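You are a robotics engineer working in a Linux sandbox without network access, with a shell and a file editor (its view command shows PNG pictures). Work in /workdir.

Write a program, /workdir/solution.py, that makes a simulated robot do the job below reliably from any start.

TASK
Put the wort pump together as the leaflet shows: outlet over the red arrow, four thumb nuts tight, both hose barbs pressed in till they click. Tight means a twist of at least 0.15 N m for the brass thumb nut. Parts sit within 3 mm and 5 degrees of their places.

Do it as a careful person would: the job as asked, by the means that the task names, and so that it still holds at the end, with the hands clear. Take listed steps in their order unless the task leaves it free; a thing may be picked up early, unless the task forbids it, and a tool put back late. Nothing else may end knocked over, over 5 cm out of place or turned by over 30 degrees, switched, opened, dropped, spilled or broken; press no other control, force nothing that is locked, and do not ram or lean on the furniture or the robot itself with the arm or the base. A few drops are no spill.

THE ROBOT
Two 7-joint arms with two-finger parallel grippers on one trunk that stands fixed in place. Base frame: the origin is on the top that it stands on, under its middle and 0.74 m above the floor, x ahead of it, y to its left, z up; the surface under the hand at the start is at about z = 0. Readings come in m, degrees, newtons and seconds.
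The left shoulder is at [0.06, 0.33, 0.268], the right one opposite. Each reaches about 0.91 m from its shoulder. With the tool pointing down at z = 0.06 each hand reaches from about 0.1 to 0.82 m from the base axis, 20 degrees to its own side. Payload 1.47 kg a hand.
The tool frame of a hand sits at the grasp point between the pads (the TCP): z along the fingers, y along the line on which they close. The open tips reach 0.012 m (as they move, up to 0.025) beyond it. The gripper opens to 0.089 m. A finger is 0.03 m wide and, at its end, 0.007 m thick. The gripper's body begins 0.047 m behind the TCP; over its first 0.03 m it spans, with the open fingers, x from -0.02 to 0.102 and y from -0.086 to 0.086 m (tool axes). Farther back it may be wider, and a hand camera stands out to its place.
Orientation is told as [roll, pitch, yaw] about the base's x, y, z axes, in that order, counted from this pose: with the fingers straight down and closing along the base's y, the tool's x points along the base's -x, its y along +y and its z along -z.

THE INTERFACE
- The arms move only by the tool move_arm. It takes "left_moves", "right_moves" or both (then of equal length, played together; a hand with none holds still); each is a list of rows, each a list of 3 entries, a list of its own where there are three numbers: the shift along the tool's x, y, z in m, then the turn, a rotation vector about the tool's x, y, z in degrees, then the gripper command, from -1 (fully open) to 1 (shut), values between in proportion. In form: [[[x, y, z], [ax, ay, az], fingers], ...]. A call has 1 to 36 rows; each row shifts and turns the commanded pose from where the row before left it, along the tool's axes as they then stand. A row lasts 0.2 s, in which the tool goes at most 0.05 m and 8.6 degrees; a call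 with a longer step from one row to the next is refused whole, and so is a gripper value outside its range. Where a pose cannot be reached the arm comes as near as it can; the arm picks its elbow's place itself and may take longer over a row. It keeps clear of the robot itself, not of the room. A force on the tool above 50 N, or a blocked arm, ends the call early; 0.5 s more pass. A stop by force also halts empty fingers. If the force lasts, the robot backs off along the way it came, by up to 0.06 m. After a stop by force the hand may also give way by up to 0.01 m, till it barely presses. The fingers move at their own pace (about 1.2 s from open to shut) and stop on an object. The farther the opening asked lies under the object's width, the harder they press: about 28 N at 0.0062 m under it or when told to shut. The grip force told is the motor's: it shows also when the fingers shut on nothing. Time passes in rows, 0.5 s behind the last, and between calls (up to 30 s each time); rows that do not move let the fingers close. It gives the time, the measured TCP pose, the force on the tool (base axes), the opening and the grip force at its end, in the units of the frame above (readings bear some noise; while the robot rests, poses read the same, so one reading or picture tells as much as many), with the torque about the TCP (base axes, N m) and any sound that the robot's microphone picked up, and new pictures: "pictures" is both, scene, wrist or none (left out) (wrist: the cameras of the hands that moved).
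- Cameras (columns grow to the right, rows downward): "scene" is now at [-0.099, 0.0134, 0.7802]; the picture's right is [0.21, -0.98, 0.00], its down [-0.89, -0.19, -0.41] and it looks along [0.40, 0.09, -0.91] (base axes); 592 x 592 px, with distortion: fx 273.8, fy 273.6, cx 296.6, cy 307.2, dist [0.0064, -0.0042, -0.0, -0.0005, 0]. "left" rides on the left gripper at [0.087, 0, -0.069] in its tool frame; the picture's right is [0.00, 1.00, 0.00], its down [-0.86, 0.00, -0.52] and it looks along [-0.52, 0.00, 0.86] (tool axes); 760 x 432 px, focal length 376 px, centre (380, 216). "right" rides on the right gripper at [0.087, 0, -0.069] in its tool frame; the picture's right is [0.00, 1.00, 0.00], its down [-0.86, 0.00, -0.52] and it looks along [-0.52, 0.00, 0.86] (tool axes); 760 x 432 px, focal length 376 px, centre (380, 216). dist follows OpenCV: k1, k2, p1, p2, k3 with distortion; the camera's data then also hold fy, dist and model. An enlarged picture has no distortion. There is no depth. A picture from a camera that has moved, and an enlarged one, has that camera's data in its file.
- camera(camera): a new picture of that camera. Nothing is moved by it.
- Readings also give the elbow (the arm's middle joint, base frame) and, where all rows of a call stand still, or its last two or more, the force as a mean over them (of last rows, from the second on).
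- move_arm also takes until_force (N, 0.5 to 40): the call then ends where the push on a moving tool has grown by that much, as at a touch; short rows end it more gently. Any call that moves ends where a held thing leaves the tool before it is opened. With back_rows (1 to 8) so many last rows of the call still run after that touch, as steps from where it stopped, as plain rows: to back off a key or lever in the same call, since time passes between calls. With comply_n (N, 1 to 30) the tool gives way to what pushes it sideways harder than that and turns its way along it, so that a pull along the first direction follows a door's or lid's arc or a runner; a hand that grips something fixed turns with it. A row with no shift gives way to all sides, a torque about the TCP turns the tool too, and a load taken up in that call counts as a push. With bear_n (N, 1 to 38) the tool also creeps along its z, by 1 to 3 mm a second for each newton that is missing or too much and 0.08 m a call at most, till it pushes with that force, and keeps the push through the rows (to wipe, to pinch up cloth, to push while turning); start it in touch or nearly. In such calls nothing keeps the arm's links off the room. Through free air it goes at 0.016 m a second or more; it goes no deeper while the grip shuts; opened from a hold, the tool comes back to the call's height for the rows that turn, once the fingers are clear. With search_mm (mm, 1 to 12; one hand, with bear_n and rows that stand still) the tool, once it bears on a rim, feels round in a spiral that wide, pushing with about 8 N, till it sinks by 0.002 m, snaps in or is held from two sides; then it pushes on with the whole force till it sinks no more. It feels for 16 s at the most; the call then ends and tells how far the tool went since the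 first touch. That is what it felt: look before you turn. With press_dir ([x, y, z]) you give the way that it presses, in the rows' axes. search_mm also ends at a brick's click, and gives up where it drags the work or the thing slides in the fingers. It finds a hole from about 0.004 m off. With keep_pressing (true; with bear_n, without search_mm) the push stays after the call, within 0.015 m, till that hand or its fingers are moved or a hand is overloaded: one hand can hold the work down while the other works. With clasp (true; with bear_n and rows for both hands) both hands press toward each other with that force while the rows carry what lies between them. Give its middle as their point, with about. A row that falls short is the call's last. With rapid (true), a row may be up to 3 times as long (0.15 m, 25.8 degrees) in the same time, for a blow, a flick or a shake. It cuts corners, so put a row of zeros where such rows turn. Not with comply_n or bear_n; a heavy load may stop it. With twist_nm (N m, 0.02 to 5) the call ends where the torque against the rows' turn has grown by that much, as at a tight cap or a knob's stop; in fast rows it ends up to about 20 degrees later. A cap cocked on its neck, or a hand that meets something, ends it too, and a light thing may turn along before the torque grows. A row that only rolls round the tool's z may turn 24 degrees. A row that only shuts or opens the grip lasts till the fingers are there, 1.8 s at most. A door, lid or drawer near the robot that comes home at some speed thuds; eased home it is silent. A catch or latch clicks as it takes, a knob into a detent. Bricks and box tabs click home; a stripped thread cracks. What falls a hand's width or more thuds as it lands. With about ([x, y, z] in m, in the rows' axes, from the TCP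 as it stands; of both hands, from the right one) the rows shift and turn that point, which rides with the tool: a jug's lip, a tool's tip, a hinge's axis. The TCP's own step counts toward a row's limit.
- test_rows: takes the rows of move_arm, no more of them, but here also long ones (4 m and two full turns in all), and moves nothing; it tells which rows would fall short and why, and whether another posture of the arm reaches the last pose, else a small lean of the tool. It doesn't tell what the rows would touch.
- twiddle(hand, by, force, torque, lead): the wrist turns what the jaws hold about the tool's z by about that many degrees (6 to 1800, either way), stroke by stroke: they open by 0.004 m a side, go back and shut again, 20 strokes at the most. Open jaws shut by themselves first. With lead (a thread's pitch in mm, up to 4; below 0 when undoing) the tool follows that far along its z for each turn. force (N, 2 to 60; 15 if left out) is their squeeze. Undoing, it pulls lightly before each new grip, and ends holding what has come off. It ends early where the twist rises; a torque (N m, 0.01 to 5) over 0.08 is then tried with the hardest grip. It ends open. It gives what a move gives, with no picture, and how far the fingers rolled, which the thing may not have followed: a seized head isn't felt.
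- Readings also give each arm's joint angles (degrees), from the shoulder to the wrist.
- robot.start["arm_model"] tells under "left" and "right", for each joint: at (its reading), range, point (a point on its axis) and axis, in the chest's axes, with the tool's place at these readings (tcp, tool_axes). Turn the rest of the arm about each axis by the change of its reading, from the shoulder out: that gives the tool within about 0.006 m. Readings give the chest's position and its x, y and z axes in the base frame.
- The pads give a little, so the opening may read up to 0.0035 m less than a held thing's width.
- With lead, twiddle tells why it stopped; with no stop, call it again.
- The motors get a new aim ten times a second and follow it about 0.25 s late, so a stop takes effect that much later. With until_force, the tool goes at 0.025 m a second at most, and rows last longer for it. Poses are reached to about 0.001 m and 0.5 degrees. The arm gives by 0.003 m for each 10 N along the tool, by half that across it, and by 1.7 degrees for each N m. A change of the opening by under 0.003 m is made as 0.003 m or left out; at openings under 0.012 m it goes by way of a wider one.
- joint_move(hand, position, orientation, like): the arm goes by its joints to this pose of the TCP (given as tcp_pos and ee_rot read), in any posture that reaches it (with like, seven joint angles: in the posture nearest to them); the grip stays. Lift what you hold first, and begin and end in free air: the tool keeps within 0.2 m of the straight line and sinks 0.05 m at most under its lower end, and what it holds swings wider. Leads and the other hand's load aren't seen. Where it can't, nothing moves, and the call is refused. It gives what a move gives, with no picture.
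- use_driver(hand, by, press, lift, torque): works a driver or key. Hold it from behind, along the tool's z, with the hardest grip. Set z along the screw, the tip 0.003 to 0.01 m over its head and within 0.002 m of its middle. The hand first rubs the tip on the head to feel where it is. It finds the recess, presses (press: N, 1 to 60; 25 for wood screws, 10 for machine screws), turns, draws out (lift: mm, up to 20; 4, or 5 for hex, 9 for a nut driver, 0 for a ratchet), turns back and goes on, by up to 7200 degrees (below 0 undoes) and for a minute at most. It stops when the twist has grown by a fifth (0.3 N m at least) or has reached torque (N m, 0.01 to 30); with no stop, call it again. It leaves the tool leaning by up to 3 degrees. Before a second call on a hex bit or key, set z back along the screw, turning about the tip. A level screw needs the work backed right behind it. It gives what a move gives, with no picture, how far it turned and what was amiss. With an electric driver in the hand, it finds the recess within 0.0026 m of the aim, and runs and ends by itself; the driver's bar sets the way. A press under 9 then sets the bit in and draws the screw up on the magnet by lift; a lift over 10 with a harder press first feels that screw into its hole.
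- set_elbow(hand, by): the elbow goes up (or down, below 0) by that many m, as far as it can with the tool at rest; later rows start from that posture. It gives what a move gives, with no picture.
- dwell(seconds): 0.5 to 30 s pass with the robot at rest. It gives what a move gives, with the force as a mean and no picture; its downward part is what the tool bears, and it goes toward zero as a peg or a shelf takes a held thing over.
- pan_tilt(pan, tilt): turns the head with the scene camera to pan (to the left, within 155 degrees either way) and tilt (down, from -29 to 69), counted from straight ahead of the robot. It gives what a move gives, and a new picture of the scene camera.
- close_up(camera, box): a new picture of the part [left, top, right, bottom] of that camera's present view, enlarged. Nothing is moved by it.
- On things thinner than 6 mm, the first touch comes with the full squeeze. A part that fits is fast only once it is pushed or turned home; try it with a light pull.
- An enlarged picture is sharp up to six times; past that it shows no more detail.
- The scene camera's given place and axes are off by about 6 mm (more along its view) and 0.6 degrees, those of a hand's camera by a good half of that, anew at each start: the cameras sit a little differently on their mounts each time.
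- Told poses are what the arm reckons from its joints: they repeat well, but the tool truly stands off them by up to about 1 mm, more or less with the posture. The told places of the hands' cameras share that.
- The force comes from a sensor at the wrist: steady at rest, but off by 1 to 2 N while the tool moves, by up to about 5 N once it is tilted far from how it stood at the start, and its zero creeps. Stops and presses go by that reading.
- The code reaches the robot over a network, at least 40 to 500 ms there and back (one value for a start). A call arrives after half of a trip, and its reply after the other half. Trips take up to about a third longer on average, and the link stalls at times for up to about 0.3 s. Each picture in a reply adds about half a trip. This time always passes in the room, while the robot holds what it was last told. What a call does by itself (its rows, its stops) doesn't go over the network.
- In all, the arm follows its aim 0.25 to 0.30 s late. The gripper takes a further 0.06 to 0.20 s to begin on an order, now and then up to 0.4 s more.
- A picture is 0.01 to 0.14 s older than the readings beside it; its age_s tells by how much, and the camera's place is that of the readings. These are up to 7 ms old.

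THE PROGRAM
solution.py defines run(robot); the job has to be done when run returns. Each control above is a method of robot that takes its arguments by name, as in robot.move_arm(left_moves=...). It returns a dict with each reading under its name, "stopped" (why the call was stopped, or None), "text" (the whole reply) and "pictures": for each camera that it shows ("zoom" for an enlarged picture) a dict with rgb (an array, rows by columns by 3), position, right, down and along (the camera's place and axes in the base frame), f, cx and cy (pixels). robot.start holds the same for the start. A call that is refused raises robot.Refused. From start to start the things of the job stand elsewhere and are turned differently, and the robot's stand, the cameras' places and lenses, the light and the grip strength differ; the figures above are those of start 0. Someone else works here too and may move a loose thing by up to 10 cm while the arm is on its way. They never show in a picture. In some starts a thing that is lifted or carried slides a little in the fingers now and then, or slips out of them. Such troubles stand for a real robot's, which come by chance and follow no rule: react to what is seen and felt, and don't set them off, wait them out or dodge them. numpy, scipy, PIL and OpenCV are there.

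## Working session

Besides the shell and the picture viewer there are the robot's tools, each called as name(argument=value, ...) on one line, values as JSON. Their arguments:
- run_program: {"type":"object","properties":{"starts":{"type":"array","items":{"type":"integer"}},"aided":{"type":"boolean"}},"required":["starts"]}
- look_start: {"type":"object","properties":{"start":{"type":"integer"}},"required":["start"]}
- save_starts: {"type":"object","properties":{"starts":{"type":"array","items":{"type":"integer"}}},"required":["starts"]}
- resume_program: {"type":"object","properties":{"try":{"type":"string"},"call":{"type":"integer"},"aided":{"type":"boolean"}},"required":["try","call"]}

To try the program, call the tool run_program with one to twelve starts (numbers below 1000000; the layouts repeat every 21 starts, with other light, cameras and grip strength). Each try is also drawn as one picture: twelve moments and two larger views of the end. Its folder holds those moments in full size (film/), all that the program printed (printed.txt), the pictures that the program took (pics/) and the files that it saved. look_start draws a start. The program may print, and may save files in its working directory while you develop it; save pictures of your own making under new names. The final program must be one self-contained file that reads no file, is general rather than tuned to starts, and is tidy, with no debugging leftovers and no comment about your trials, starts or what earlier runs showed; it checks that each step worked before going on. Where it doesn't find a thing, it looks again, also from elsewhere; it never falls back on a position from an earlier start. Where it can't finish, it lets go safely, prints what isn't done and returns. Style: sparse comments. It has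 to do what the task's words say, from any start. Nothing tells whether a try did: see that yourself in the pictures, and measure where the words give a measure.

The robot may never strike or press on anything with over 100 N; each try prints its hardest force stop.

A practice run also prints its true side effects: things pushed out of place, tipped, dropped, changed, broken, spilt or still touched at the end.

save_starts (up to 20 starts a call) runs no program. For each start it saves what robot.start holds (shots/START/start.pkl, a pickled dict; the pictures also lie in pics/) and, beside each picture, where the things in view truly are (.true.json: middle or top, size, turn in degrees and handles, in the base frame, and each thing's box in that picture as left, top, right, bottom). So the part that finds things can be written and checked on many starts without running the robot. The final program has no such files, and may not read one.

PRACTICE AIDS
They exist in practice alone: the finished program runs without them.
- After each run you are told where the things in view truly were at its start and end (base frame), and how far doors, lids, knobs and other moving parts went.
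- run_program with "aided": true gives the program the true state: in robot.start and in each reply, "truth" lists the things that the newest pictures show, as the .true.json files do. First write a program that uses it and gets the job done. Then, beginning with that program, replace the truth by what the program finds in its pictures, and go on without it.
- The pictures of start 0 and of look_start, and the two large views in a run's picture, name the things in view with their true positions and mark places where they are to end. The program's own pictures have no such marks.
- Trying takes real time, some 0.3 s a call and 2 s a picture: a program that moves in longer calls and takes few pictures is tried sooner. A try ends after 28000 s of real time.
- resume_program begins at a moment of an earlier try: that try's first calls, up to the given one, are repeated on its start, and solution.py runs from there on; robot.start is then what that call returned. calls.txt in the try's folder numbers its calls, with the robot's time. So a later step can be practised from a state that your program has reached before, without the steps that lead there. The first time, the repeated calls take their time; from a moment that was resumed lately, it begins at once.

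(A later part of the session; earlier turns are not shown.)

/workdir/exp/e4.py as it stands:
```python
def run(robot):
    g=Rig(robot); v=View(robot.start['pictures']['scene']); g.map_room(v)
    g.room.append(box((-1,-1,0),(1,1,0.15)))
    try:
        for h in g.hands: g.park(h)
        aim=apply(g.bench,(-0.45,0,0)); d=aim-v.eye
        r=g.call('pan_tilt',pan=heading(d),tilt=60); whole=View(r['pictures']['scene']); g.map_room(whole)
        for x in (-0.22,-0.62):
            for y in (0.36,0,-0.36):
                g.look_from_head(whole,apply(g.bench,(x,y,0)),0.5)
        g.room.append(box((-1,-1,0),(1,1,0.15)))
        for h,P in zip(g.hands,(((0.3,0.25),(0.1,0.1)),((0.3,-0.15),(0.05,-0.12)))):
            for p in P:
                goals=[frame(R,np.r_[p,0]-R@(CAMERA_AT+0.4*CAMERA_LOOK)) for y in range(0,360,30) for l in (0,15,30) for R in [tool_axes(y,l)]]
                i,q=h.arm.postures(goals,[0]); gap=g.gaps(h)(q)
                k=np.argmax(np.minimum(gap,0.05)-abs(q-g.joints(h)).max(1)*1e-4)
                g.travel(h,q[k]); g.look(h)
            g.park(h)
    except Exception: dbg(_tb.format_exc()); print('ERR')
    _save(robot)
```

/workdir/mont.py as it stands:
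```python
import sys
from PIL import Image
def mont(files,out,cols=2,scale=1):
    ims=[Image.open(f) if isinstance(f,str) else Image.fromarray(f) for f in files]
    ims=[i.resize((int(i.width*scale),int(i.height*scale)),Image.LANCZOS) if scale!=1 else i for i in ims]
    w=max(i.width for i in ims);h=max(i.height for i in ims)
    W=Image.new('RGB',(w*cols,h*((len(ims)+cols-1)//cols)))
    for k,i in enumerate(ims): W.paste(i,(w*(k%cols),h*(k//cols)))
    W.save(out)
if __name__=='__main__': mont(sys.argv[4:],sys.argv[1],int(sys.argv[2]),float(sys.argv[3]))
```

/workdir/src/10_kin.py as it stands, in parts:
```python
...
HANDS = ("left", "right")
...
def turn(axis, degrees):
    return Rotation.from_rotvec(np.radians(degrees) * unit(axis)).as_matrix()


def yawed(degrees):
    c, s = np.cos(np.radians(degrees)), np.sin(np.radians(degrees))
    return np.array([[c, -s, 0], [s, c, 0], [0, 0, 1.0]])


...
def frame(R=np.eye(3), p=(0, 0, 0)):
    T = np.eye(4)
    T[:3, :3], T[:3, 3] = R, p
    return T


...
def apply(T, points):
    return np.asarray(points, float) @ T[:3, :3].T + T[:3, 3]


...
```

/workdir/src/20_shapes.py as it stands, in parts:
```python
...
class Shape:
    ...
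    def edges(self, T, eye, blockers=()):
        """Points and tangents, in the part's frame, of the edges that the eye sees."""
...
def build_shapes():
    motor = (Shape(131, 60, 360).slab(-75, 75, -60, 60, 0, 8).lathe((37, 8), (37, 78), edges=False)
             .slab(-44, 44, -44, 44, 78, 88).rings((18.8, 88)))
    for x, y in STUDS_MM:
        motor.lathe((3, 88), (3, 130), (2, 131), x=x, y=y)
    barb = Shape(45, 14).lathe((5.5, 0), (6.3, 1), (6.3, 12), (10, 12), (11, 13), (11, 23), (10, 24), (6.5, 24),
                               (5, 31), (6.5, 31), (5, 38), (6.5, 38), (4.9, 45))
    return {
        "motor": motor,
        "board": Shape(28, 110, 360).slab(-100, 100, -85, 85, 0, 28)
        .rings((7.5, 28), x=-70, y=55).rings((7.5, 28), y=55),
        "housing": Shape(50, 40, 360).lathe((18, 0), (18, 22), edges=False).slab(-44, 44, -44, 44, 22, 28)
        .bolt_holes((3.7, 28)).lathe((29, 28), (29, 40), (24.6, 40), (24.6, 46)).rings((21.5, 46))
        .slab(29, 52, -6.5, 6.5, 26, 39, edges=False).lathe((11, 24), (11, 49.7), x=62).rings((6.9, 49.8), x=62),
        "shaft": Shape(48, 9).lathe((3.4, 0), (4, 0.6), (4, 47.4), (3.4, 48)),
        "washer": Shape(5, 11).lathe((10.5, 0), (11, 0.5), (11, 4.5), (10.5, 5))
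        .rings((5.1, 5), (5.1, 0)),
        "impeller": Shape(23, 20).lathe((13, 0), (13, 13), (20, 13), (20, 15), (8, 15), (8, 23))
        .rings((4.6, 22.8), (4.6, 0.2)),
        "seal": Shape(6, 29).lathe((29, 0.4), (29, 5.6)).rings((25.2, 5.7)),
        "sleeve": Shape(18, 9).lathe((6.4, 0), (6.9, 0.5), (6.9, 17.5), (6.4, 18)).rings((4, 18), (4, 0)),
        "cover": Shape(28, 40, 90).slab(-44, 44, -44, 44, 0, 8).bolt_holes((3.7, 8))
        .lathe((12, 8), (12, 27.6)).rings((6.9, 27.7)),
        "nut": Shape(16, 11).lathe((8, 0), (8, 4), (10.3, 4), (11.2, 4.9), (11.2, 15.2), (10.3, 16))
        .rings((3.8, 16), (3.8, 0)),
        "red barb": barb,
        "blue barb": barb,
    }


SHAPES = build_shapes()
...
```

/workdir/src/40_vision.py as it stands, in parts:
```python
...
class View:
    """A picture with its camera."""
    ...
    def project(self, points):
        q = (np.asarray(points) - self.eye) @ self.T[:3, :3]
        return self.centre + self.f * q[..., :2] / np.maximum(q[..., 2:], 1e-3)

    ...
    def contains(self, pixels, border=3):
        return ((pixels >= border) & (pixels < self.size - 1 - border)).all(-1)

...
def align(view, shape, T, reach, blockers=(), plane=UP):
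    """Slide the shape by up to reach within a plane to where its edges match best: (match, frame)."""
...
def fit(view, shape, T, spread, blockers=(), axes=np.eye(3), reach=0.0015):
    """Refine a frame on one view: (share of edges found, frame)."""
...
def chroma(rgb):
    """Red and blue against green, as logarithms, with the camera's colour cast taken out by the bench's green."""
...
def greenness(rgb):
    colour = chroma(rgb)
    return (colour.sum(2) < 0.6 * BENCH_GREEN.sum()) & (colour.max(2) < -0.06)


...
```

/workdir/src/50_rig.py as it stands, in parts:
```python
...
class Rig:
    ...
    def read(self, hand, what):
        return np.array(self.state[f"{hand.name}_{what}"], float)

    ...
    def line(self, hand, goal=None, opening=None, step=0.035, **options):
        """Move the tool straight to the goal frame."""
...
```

View /workdir/pics/a.png

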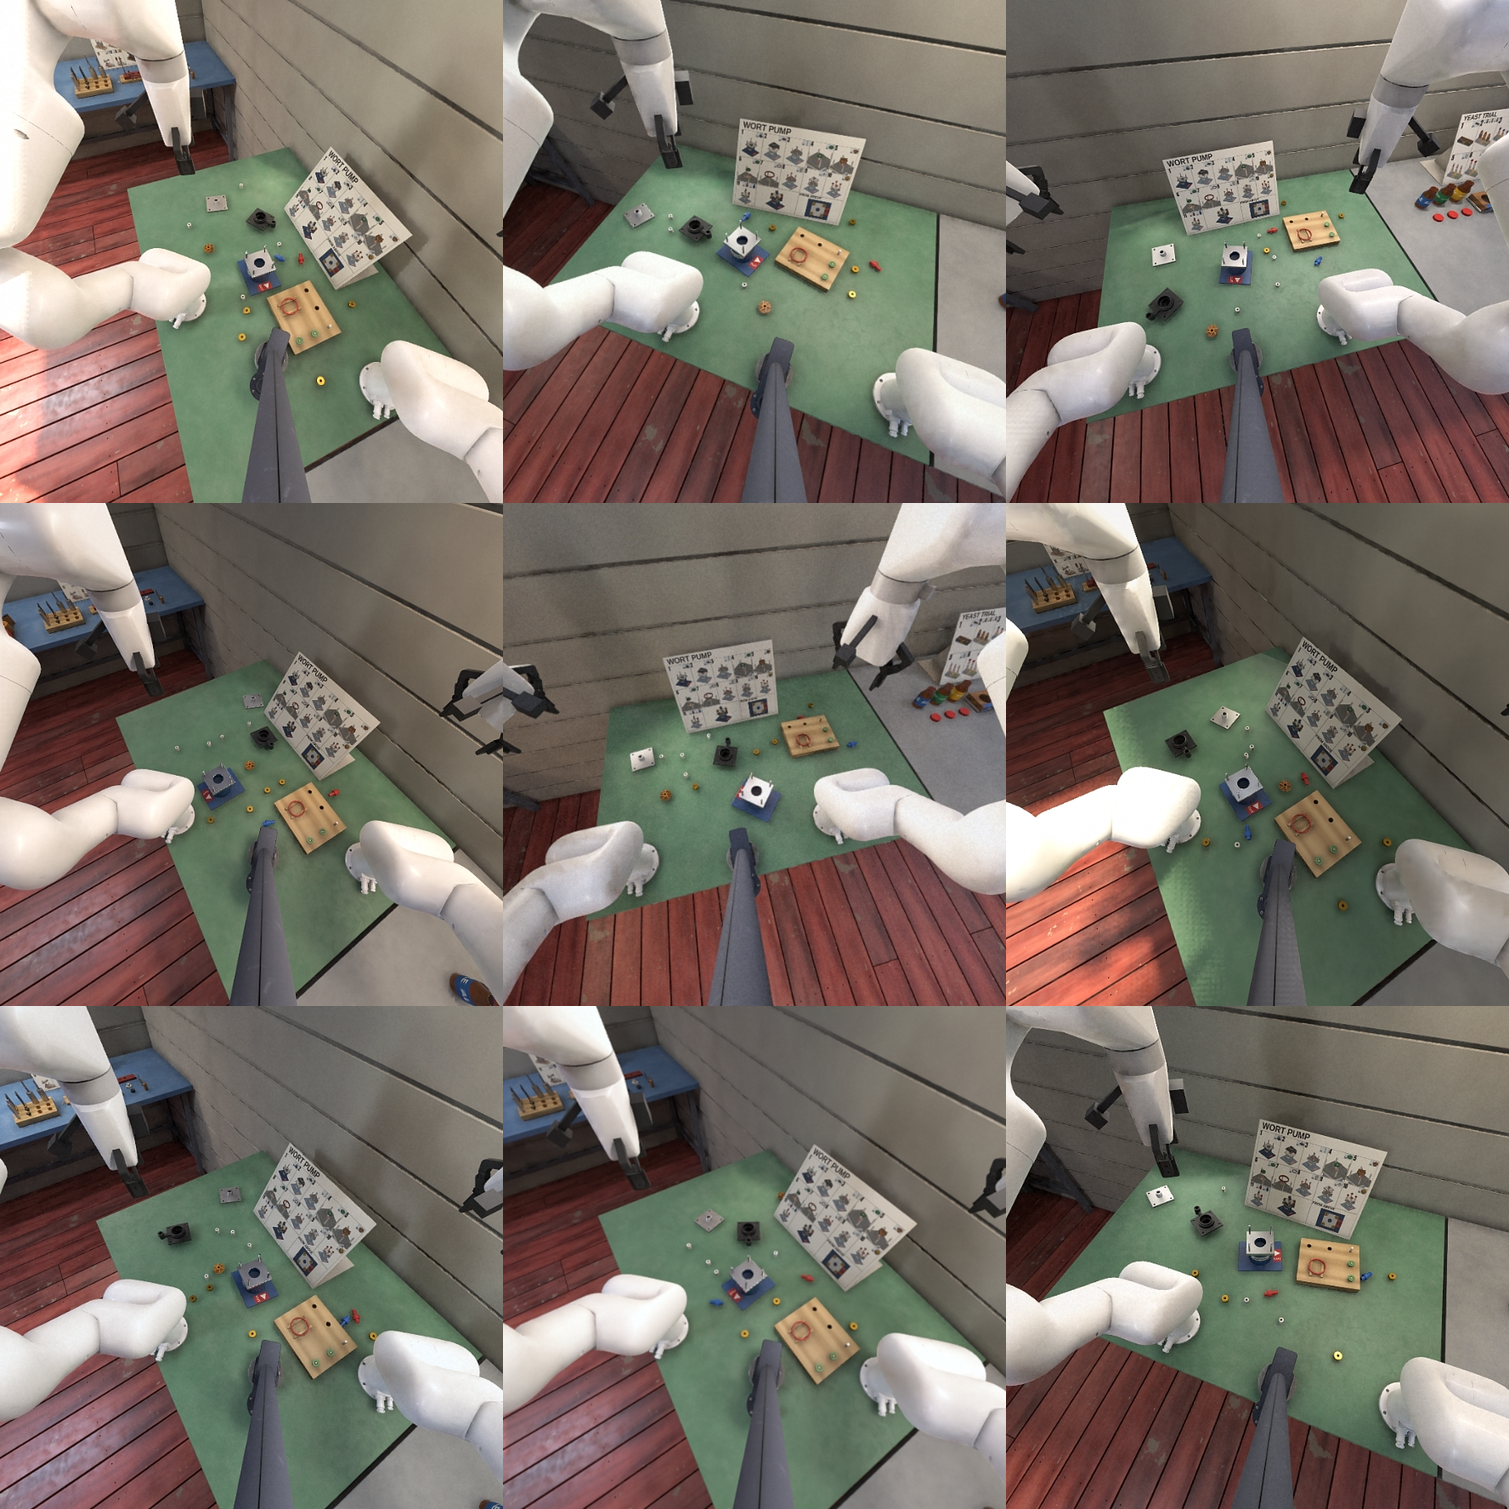

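View /workdir/pics/b.png

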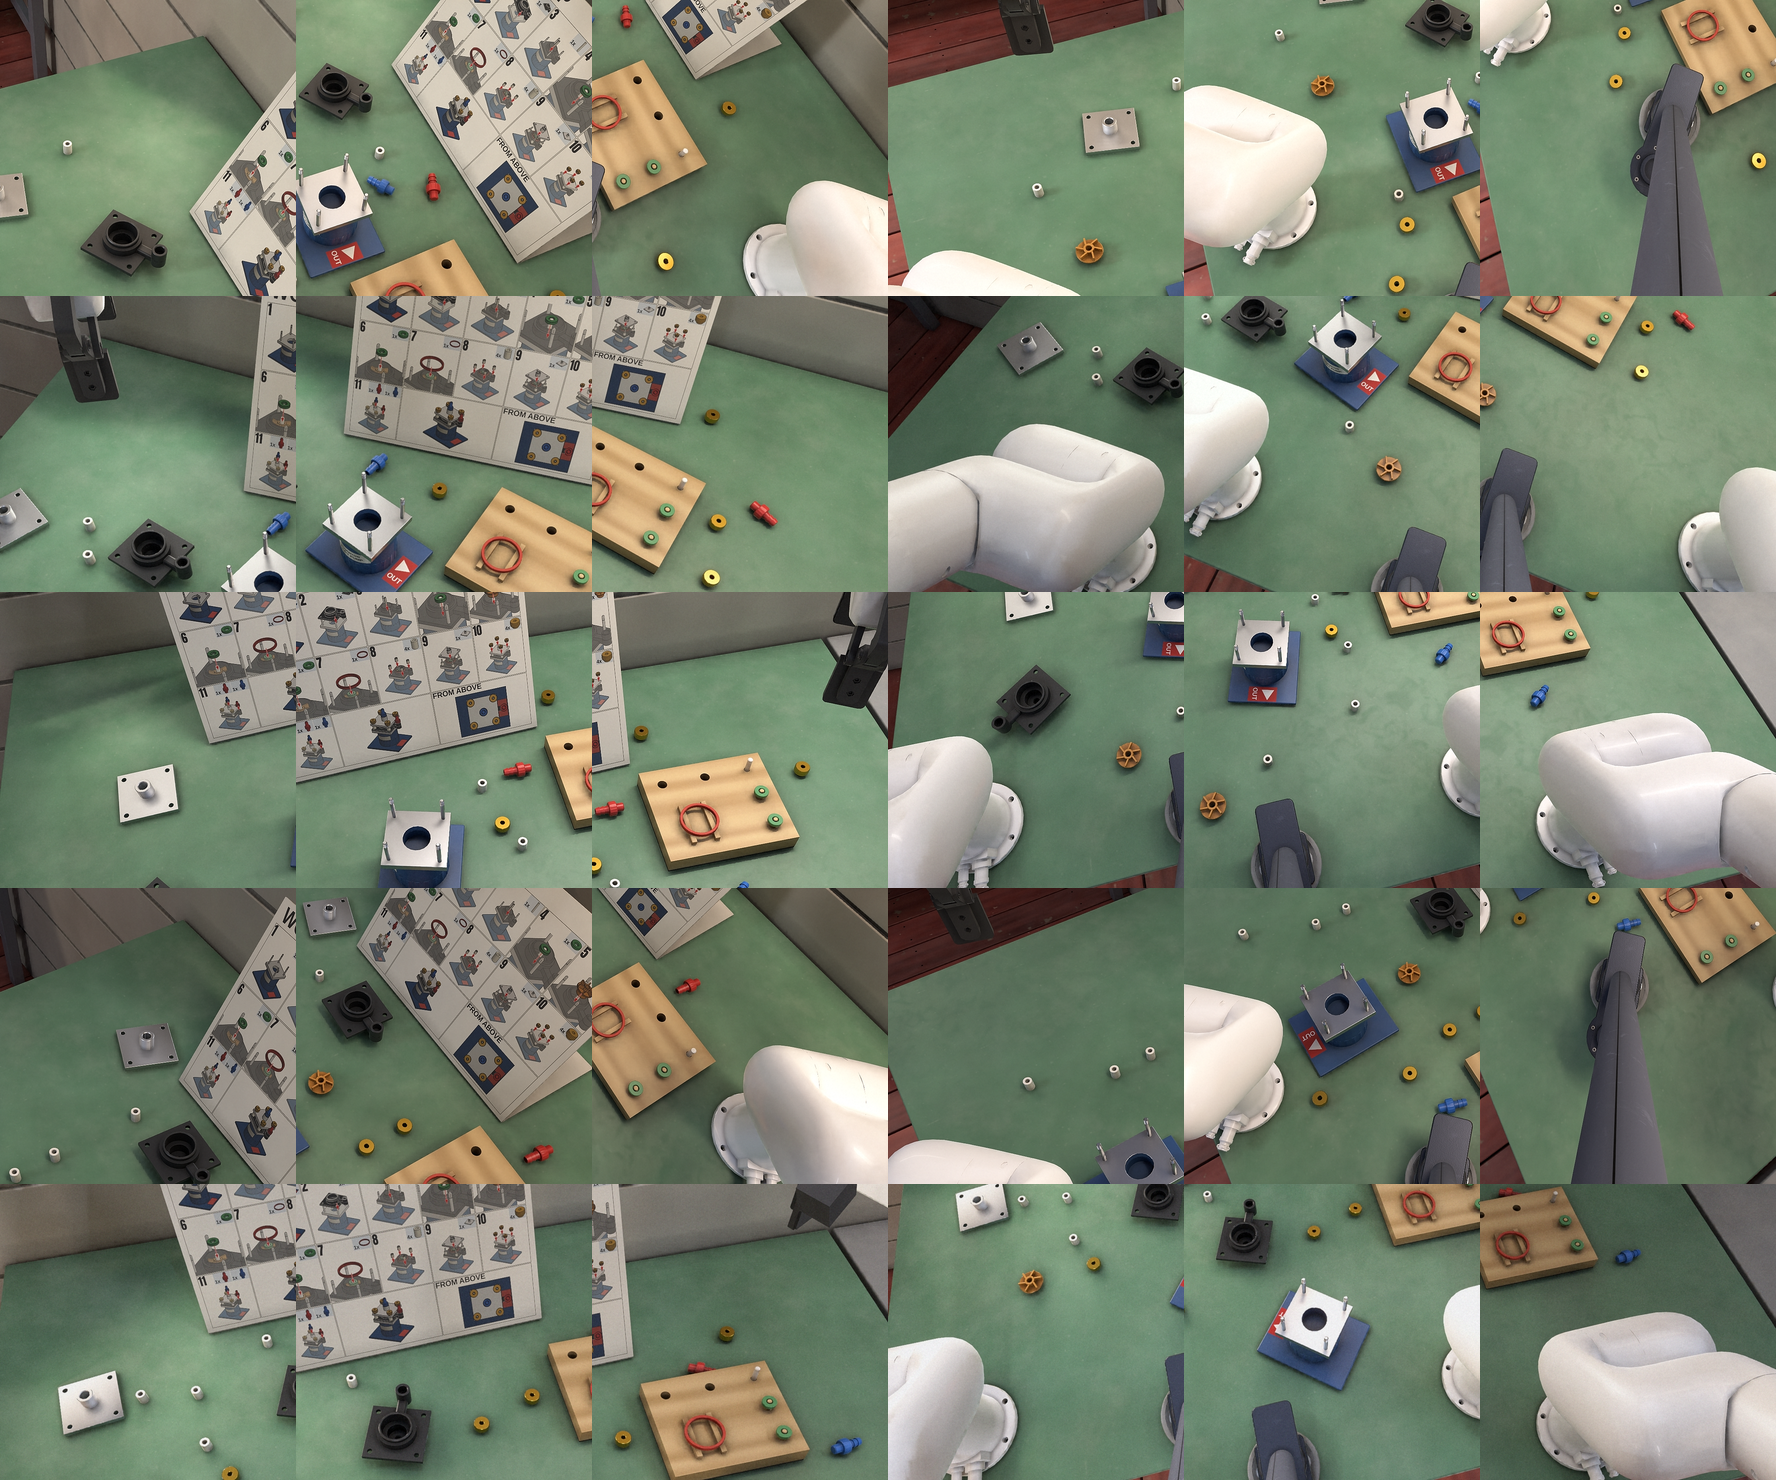

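```bash
cd /workdir && cat runs/007_start0/pics/004_zoom.json | head -c 900; echo; cat runs/007_start0/pics/003_scene.json | head -c 900; cat > exp/lib.py <<'E'
import pickle,time,sys,glob,json,os
sys.path.insert(0,'/workdir')
from mont import mont
from PIL import Image
for _f in sorted(glob.glob('/workdir/src/[1-9]*.py')): exec(compile(open(_f).read(),_f,'exec'))
NAME={'pump motor':'motor','pump housing':'housing','thrust washer':'washer','impeller':'impeller','housing seal':'seal','pump cover':'cover','stud sleeve':'sleeve','brass thumb nut':'nut','blue hose barb':'blue barb','red hose barb':'red barb','ceramic shaft':'shaft'}
def load(run):
    L=pickle.load(open(f'/workdir/runs/{run}/log.pkl','rb'))
    for i,e in enumerate(L['log']):
        for k,p in e.get('pics',{}).items():
            p['file']=None
    files=sorted(f for f in glob.glob(f'/workdir/runs/{run}/pics/*.png') if not os.path.basename(f).startswith('000'))
    pics=[p for e in L['log'] for p in e.get('pics',{}).values()]
    assert len(pics)==len(files),(len(pics),len(files))
    for p,f in zip(pics,files): p['file']=f
    return L
def pic(e):
    p=dict(list(e['pics'].values())[0]); p['rgb']=np.array(Image.open(p['file']).convert('RGB')); return p
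def view_of(e,mount=True):
    h=e['kw'].get('camera'); return View(pic(e),e['mounts'][h] if mount and h in HANDS else np.eye(4))
def truth_frame(t):
    k=NAME.get(t['name']); c=np.array(t['centre'],float); R=yawed(t['yaw'])
    if k is None: return None,None
    if 'barb' in k and t['tilt']>45: R=R@turn((0,1,0),90)
    o=c-R@(0.0145 if k=='housing' else 0,0,SHAPES[k].height/2)
    return k,frame(R,o)
def draw(im,v,shape,T,col=(255,0,255),blockers=(),s=1):
    p,t=shape.edges(T,v.eye,blockers)
    for u in v.project(apply(T,p)):
        u=(u+0.5)*s-0.5
        if 0<=u[0]<im.shape[1]-1 and 0<=u[1]<im.shape[0]-1: im[int(round(u[1])),int(round(u[0]))]=col
E
cat > exp/t2.py <<'E'
exec(open('/workdir/exp/lib.py').read())
from collections import defaultdict
S=defaultdict(list)
def sil(v,shape,T):
    m=np.zeros(v.rgb.shape[:2],np.uint8)
    for s in shape.solids:
        a=np.linspace(0,2*np.pi,16,endpoint=False); ring=np.c_[np.cos(a),np.sin(a)] if s.cylinder else np.array([(1,1),(1,-1),(-1,1),(-1,-1)])
        P=np.vstack([np.c_[ring,np.full(len(ring),z)] for z in(1,-1)])*s.half
        cv2.fillConvexPoly(m,cv2.convexHull(np.round(v.project(apply(T@s.T,P))).astype(np.int32)),1)
    return m
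for n in (0,22,2,24,4,26,6,32,12,16):
    L=load(f'007_start{n}')
    for e in L['log']:
        if 'pics' not in e or e['control']=='pan_tilt': continue
        v=view_of(e); c=chroma(v.rgb); lum=np.log(v.rgb.astype(np.float32)[...,1]+6); g=greenness(v.rgb); b=np.median(lum[g])
        for t in e['truth'] or []:
            k,T=truth_frame(t)
            if not k: continue
            if not v.contains(v.project(T[:3,3]),30): continue
            m,T2=align(v,SHAPES[k],T,0.02)
            if m==0: continue
            sh,T3=fit(v,SHAPES[k],T2,(.003,.003,0,0,0,3 if SHAPES[k].symmetry or 'barb' in k else 0))
            M=cv2.erode(sil(v,SHAPES[k],T3),np.ones((3,3),np.uint8))>0
            if M.sum()<10: continue
            S[k].append((m,sh,np.linalg.norm((T3-T)[:3,3])*1000,np.c_[c[M],lum[M]-b][::max(1,M.sum()//100)]))
import matplotlib; matplotlib.use('Agg'); import matplotlib.pyplot as plt
f,ax=plt.subplots(3,4,figsize=(16,11))
for a,(k,r) in zip(ax.flat,S.items()):
    print(k,len(r),*[np.percentile([x[i] for x in r],(5,25,50,95)).round(2) for i in range(3)])
    P=np.vstack([x[3] for x in r if x[1]>0.4]); a.scatter(P[:,0],P[:,1],c=P[:,2],s=2,cmap='jet',vmin=-1.5,vmax=1.2); a.set_title(k); a.set_xlim(-1.5,1.7); a.set_ylim(-2.5,1.2); a.grid()
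plt.tight_layout(); plt.savefig('/workdir/pics/a.png',dpi=90)
E
time python exp/t2.py
```

```text
{"position": [-0.0959, 0.0268, 0.7865], "right": [0.3861, -0.9225, 0.0], "down": [-0.7992, -0.3345, -0.4993], "along": [0.4606, 0.1928, -0.8664], "f": 1297.1, "cx": 196.8, "cy": 687.5, "age_s": 0.108}
{"position": [-0.0959, 0.0268, 0.7865], "right": [0.386, -0.9225, 0.0], "down": [-0.7993, -0.3344, -0.4993], "along": [0.4606, 0.1927, -0.8664], "f": 273.8, "cx": 296.6, "cy": 307.2, "fy": 273.6, "dist": [0.0064, -0.0042, -0.0, -0.0005, 0], "model": "radial", "age_s": 0.097}Traceback (most recent call last):
  File "/workdir/exp/t2.py", line 26, in <module>
    import matplotlib; matplotlib.use('Agg'); import matplotlib.pyplot as plt
    ^^^^^^^^^^^^^^^^^
ModuleNotFoundError: No module named 'matplotlib'

real	0m13.023s
user	0m12.881s
sys	0m0.275s
```

```bash
cd /workdir && python - <<'E'
s=open('exp/t2.py').read()
s=s[:s.index('import matplotlib')]+'''
ims=[]
for k,r in S.items():
    print(k,len(r),*[np.percentile([x[i] for x in r],(5,25,50,95)).round(2) for i in range(3)])
    P=np.vstack([x[3] for x in r if x[1]>0.4]); im=np.full((400,400,3),255,np.uint8)
    px=lambda a,b:(int((a+1.5)*120),int(400-(b+2.4)*110))
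    for a in np.arange(-1.5,2,.5): cv2.line(im,px(a,-3),px(a,2),(0,0,0) if a==0 else (200,200,200))
    for b in np.arange(-2.5,2,.5): cv2.line(im,px(-2,b),px(2,b),(0,0,0) if b==0 else (200,200,200))
    col=cv2.applyColorMap(np.clip((P[:,2]+1.5)/2.7*255,0,255).astype(np.uint8)[:,None],cv2.COLORMAP_JET)[:,0,::-1]
    for p,c in zip(P,col): cv2.circle(im,px(*p[:2]),1,tuple(map(int,c)),-1)
    cv2.putText(im,k,(5,20),0,.7,(0,0,0),2); ims.append(im)
    print('    lum',np.percentile(P[:,2],(5,25,50,75,95)).round(2))
mont(ims,'/workdir/pics/a.png',4)
'''
open('exp/t2.py','w').write(s)
E
python exp/t2.py
```

```text
sleeve 133 [0.67 0.76 0.85 0.93] [0.61 0.78 0.85 0.97] [ 1.    4.31  6.1  19.16]
    lum [-0.82 -0.13  0.1   0.52  0.65]
motor 39 [0.52 0.6  0.64 0.74] [0.53 0.66 0.74 0.85] [ 1.35  2.95  4.39 13.22]
    lum [-1.23 -0.67 -0.32  0.29  0.63]
housing 37 [0.46 0.61 0.69 0.75] [0.57 0.79 0.84 0.93] [ 2.46  3.95  7.02 22.48]
    lum [-2.35 -1.42 -0.93 -0.73 -0.48]
nut 138 [0.23 0.86 0.89 0.95] [0.32 0.75 0.82 0.9 ] [ 1.01  3.47  5.12 18.59]
    lum [-1.23 -0.43 -0.04  0.2   0.62]
shaft 32 [0.3  0.33 0.38 0.49] [0.44 0.61 0.65 0.75] [ 0.61  3.4   5.5  22.81]
    lum [-0.44 -0.12  0.03  0.27  0.65]
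washer 69 [0.75 0.8  0.82 0.86] [0.87 0.91 0.94 0.99] [ 0.47  2.52  4.73 17.89]
    lum [-0.69 -0.09  0.08  0.19  0.32]
seal 36 [0.5  0.8  0.84 0.9 ] [0.64 0.88 0.94 0.98] [ 0.66  1.91  4.08 17.28]
    lum [-1.21 -0.54 -0.23  0.03  0.19]
impeller 33 [0.41 0.62 0.67 0.75] [0.6  0.83 0.9  0.97] [ 1.59  3.95  7.56 20.7 ]
    lum [-1.27 -0.62 -0.33 -0.07  0.16]
cover 20 [0.62 0.73 0.79 0.82] [0.55 0.69 0.77 0.93] [ 2.43  5.81 10.08 20.82]
    lum [-0.62  0.02  0.16  0.43  0.62]
blue barb 17 [0.3  0.37 0.5  0.7 ] [0.8  0.82 0.86 0.92] [ 0.2   2.24  4.46 14.89]
    lum [-1.3  -0.56 -0.39 -0.25 -0.03]
red barb 4 [0.14 0.25 0.43 0.59] [0.43 0.75 0.9  0.92] [ 2.95  3.89  4.73 25.68]
    lum [-1.58 -1.   -0.81 -0.61 -0.21]
```

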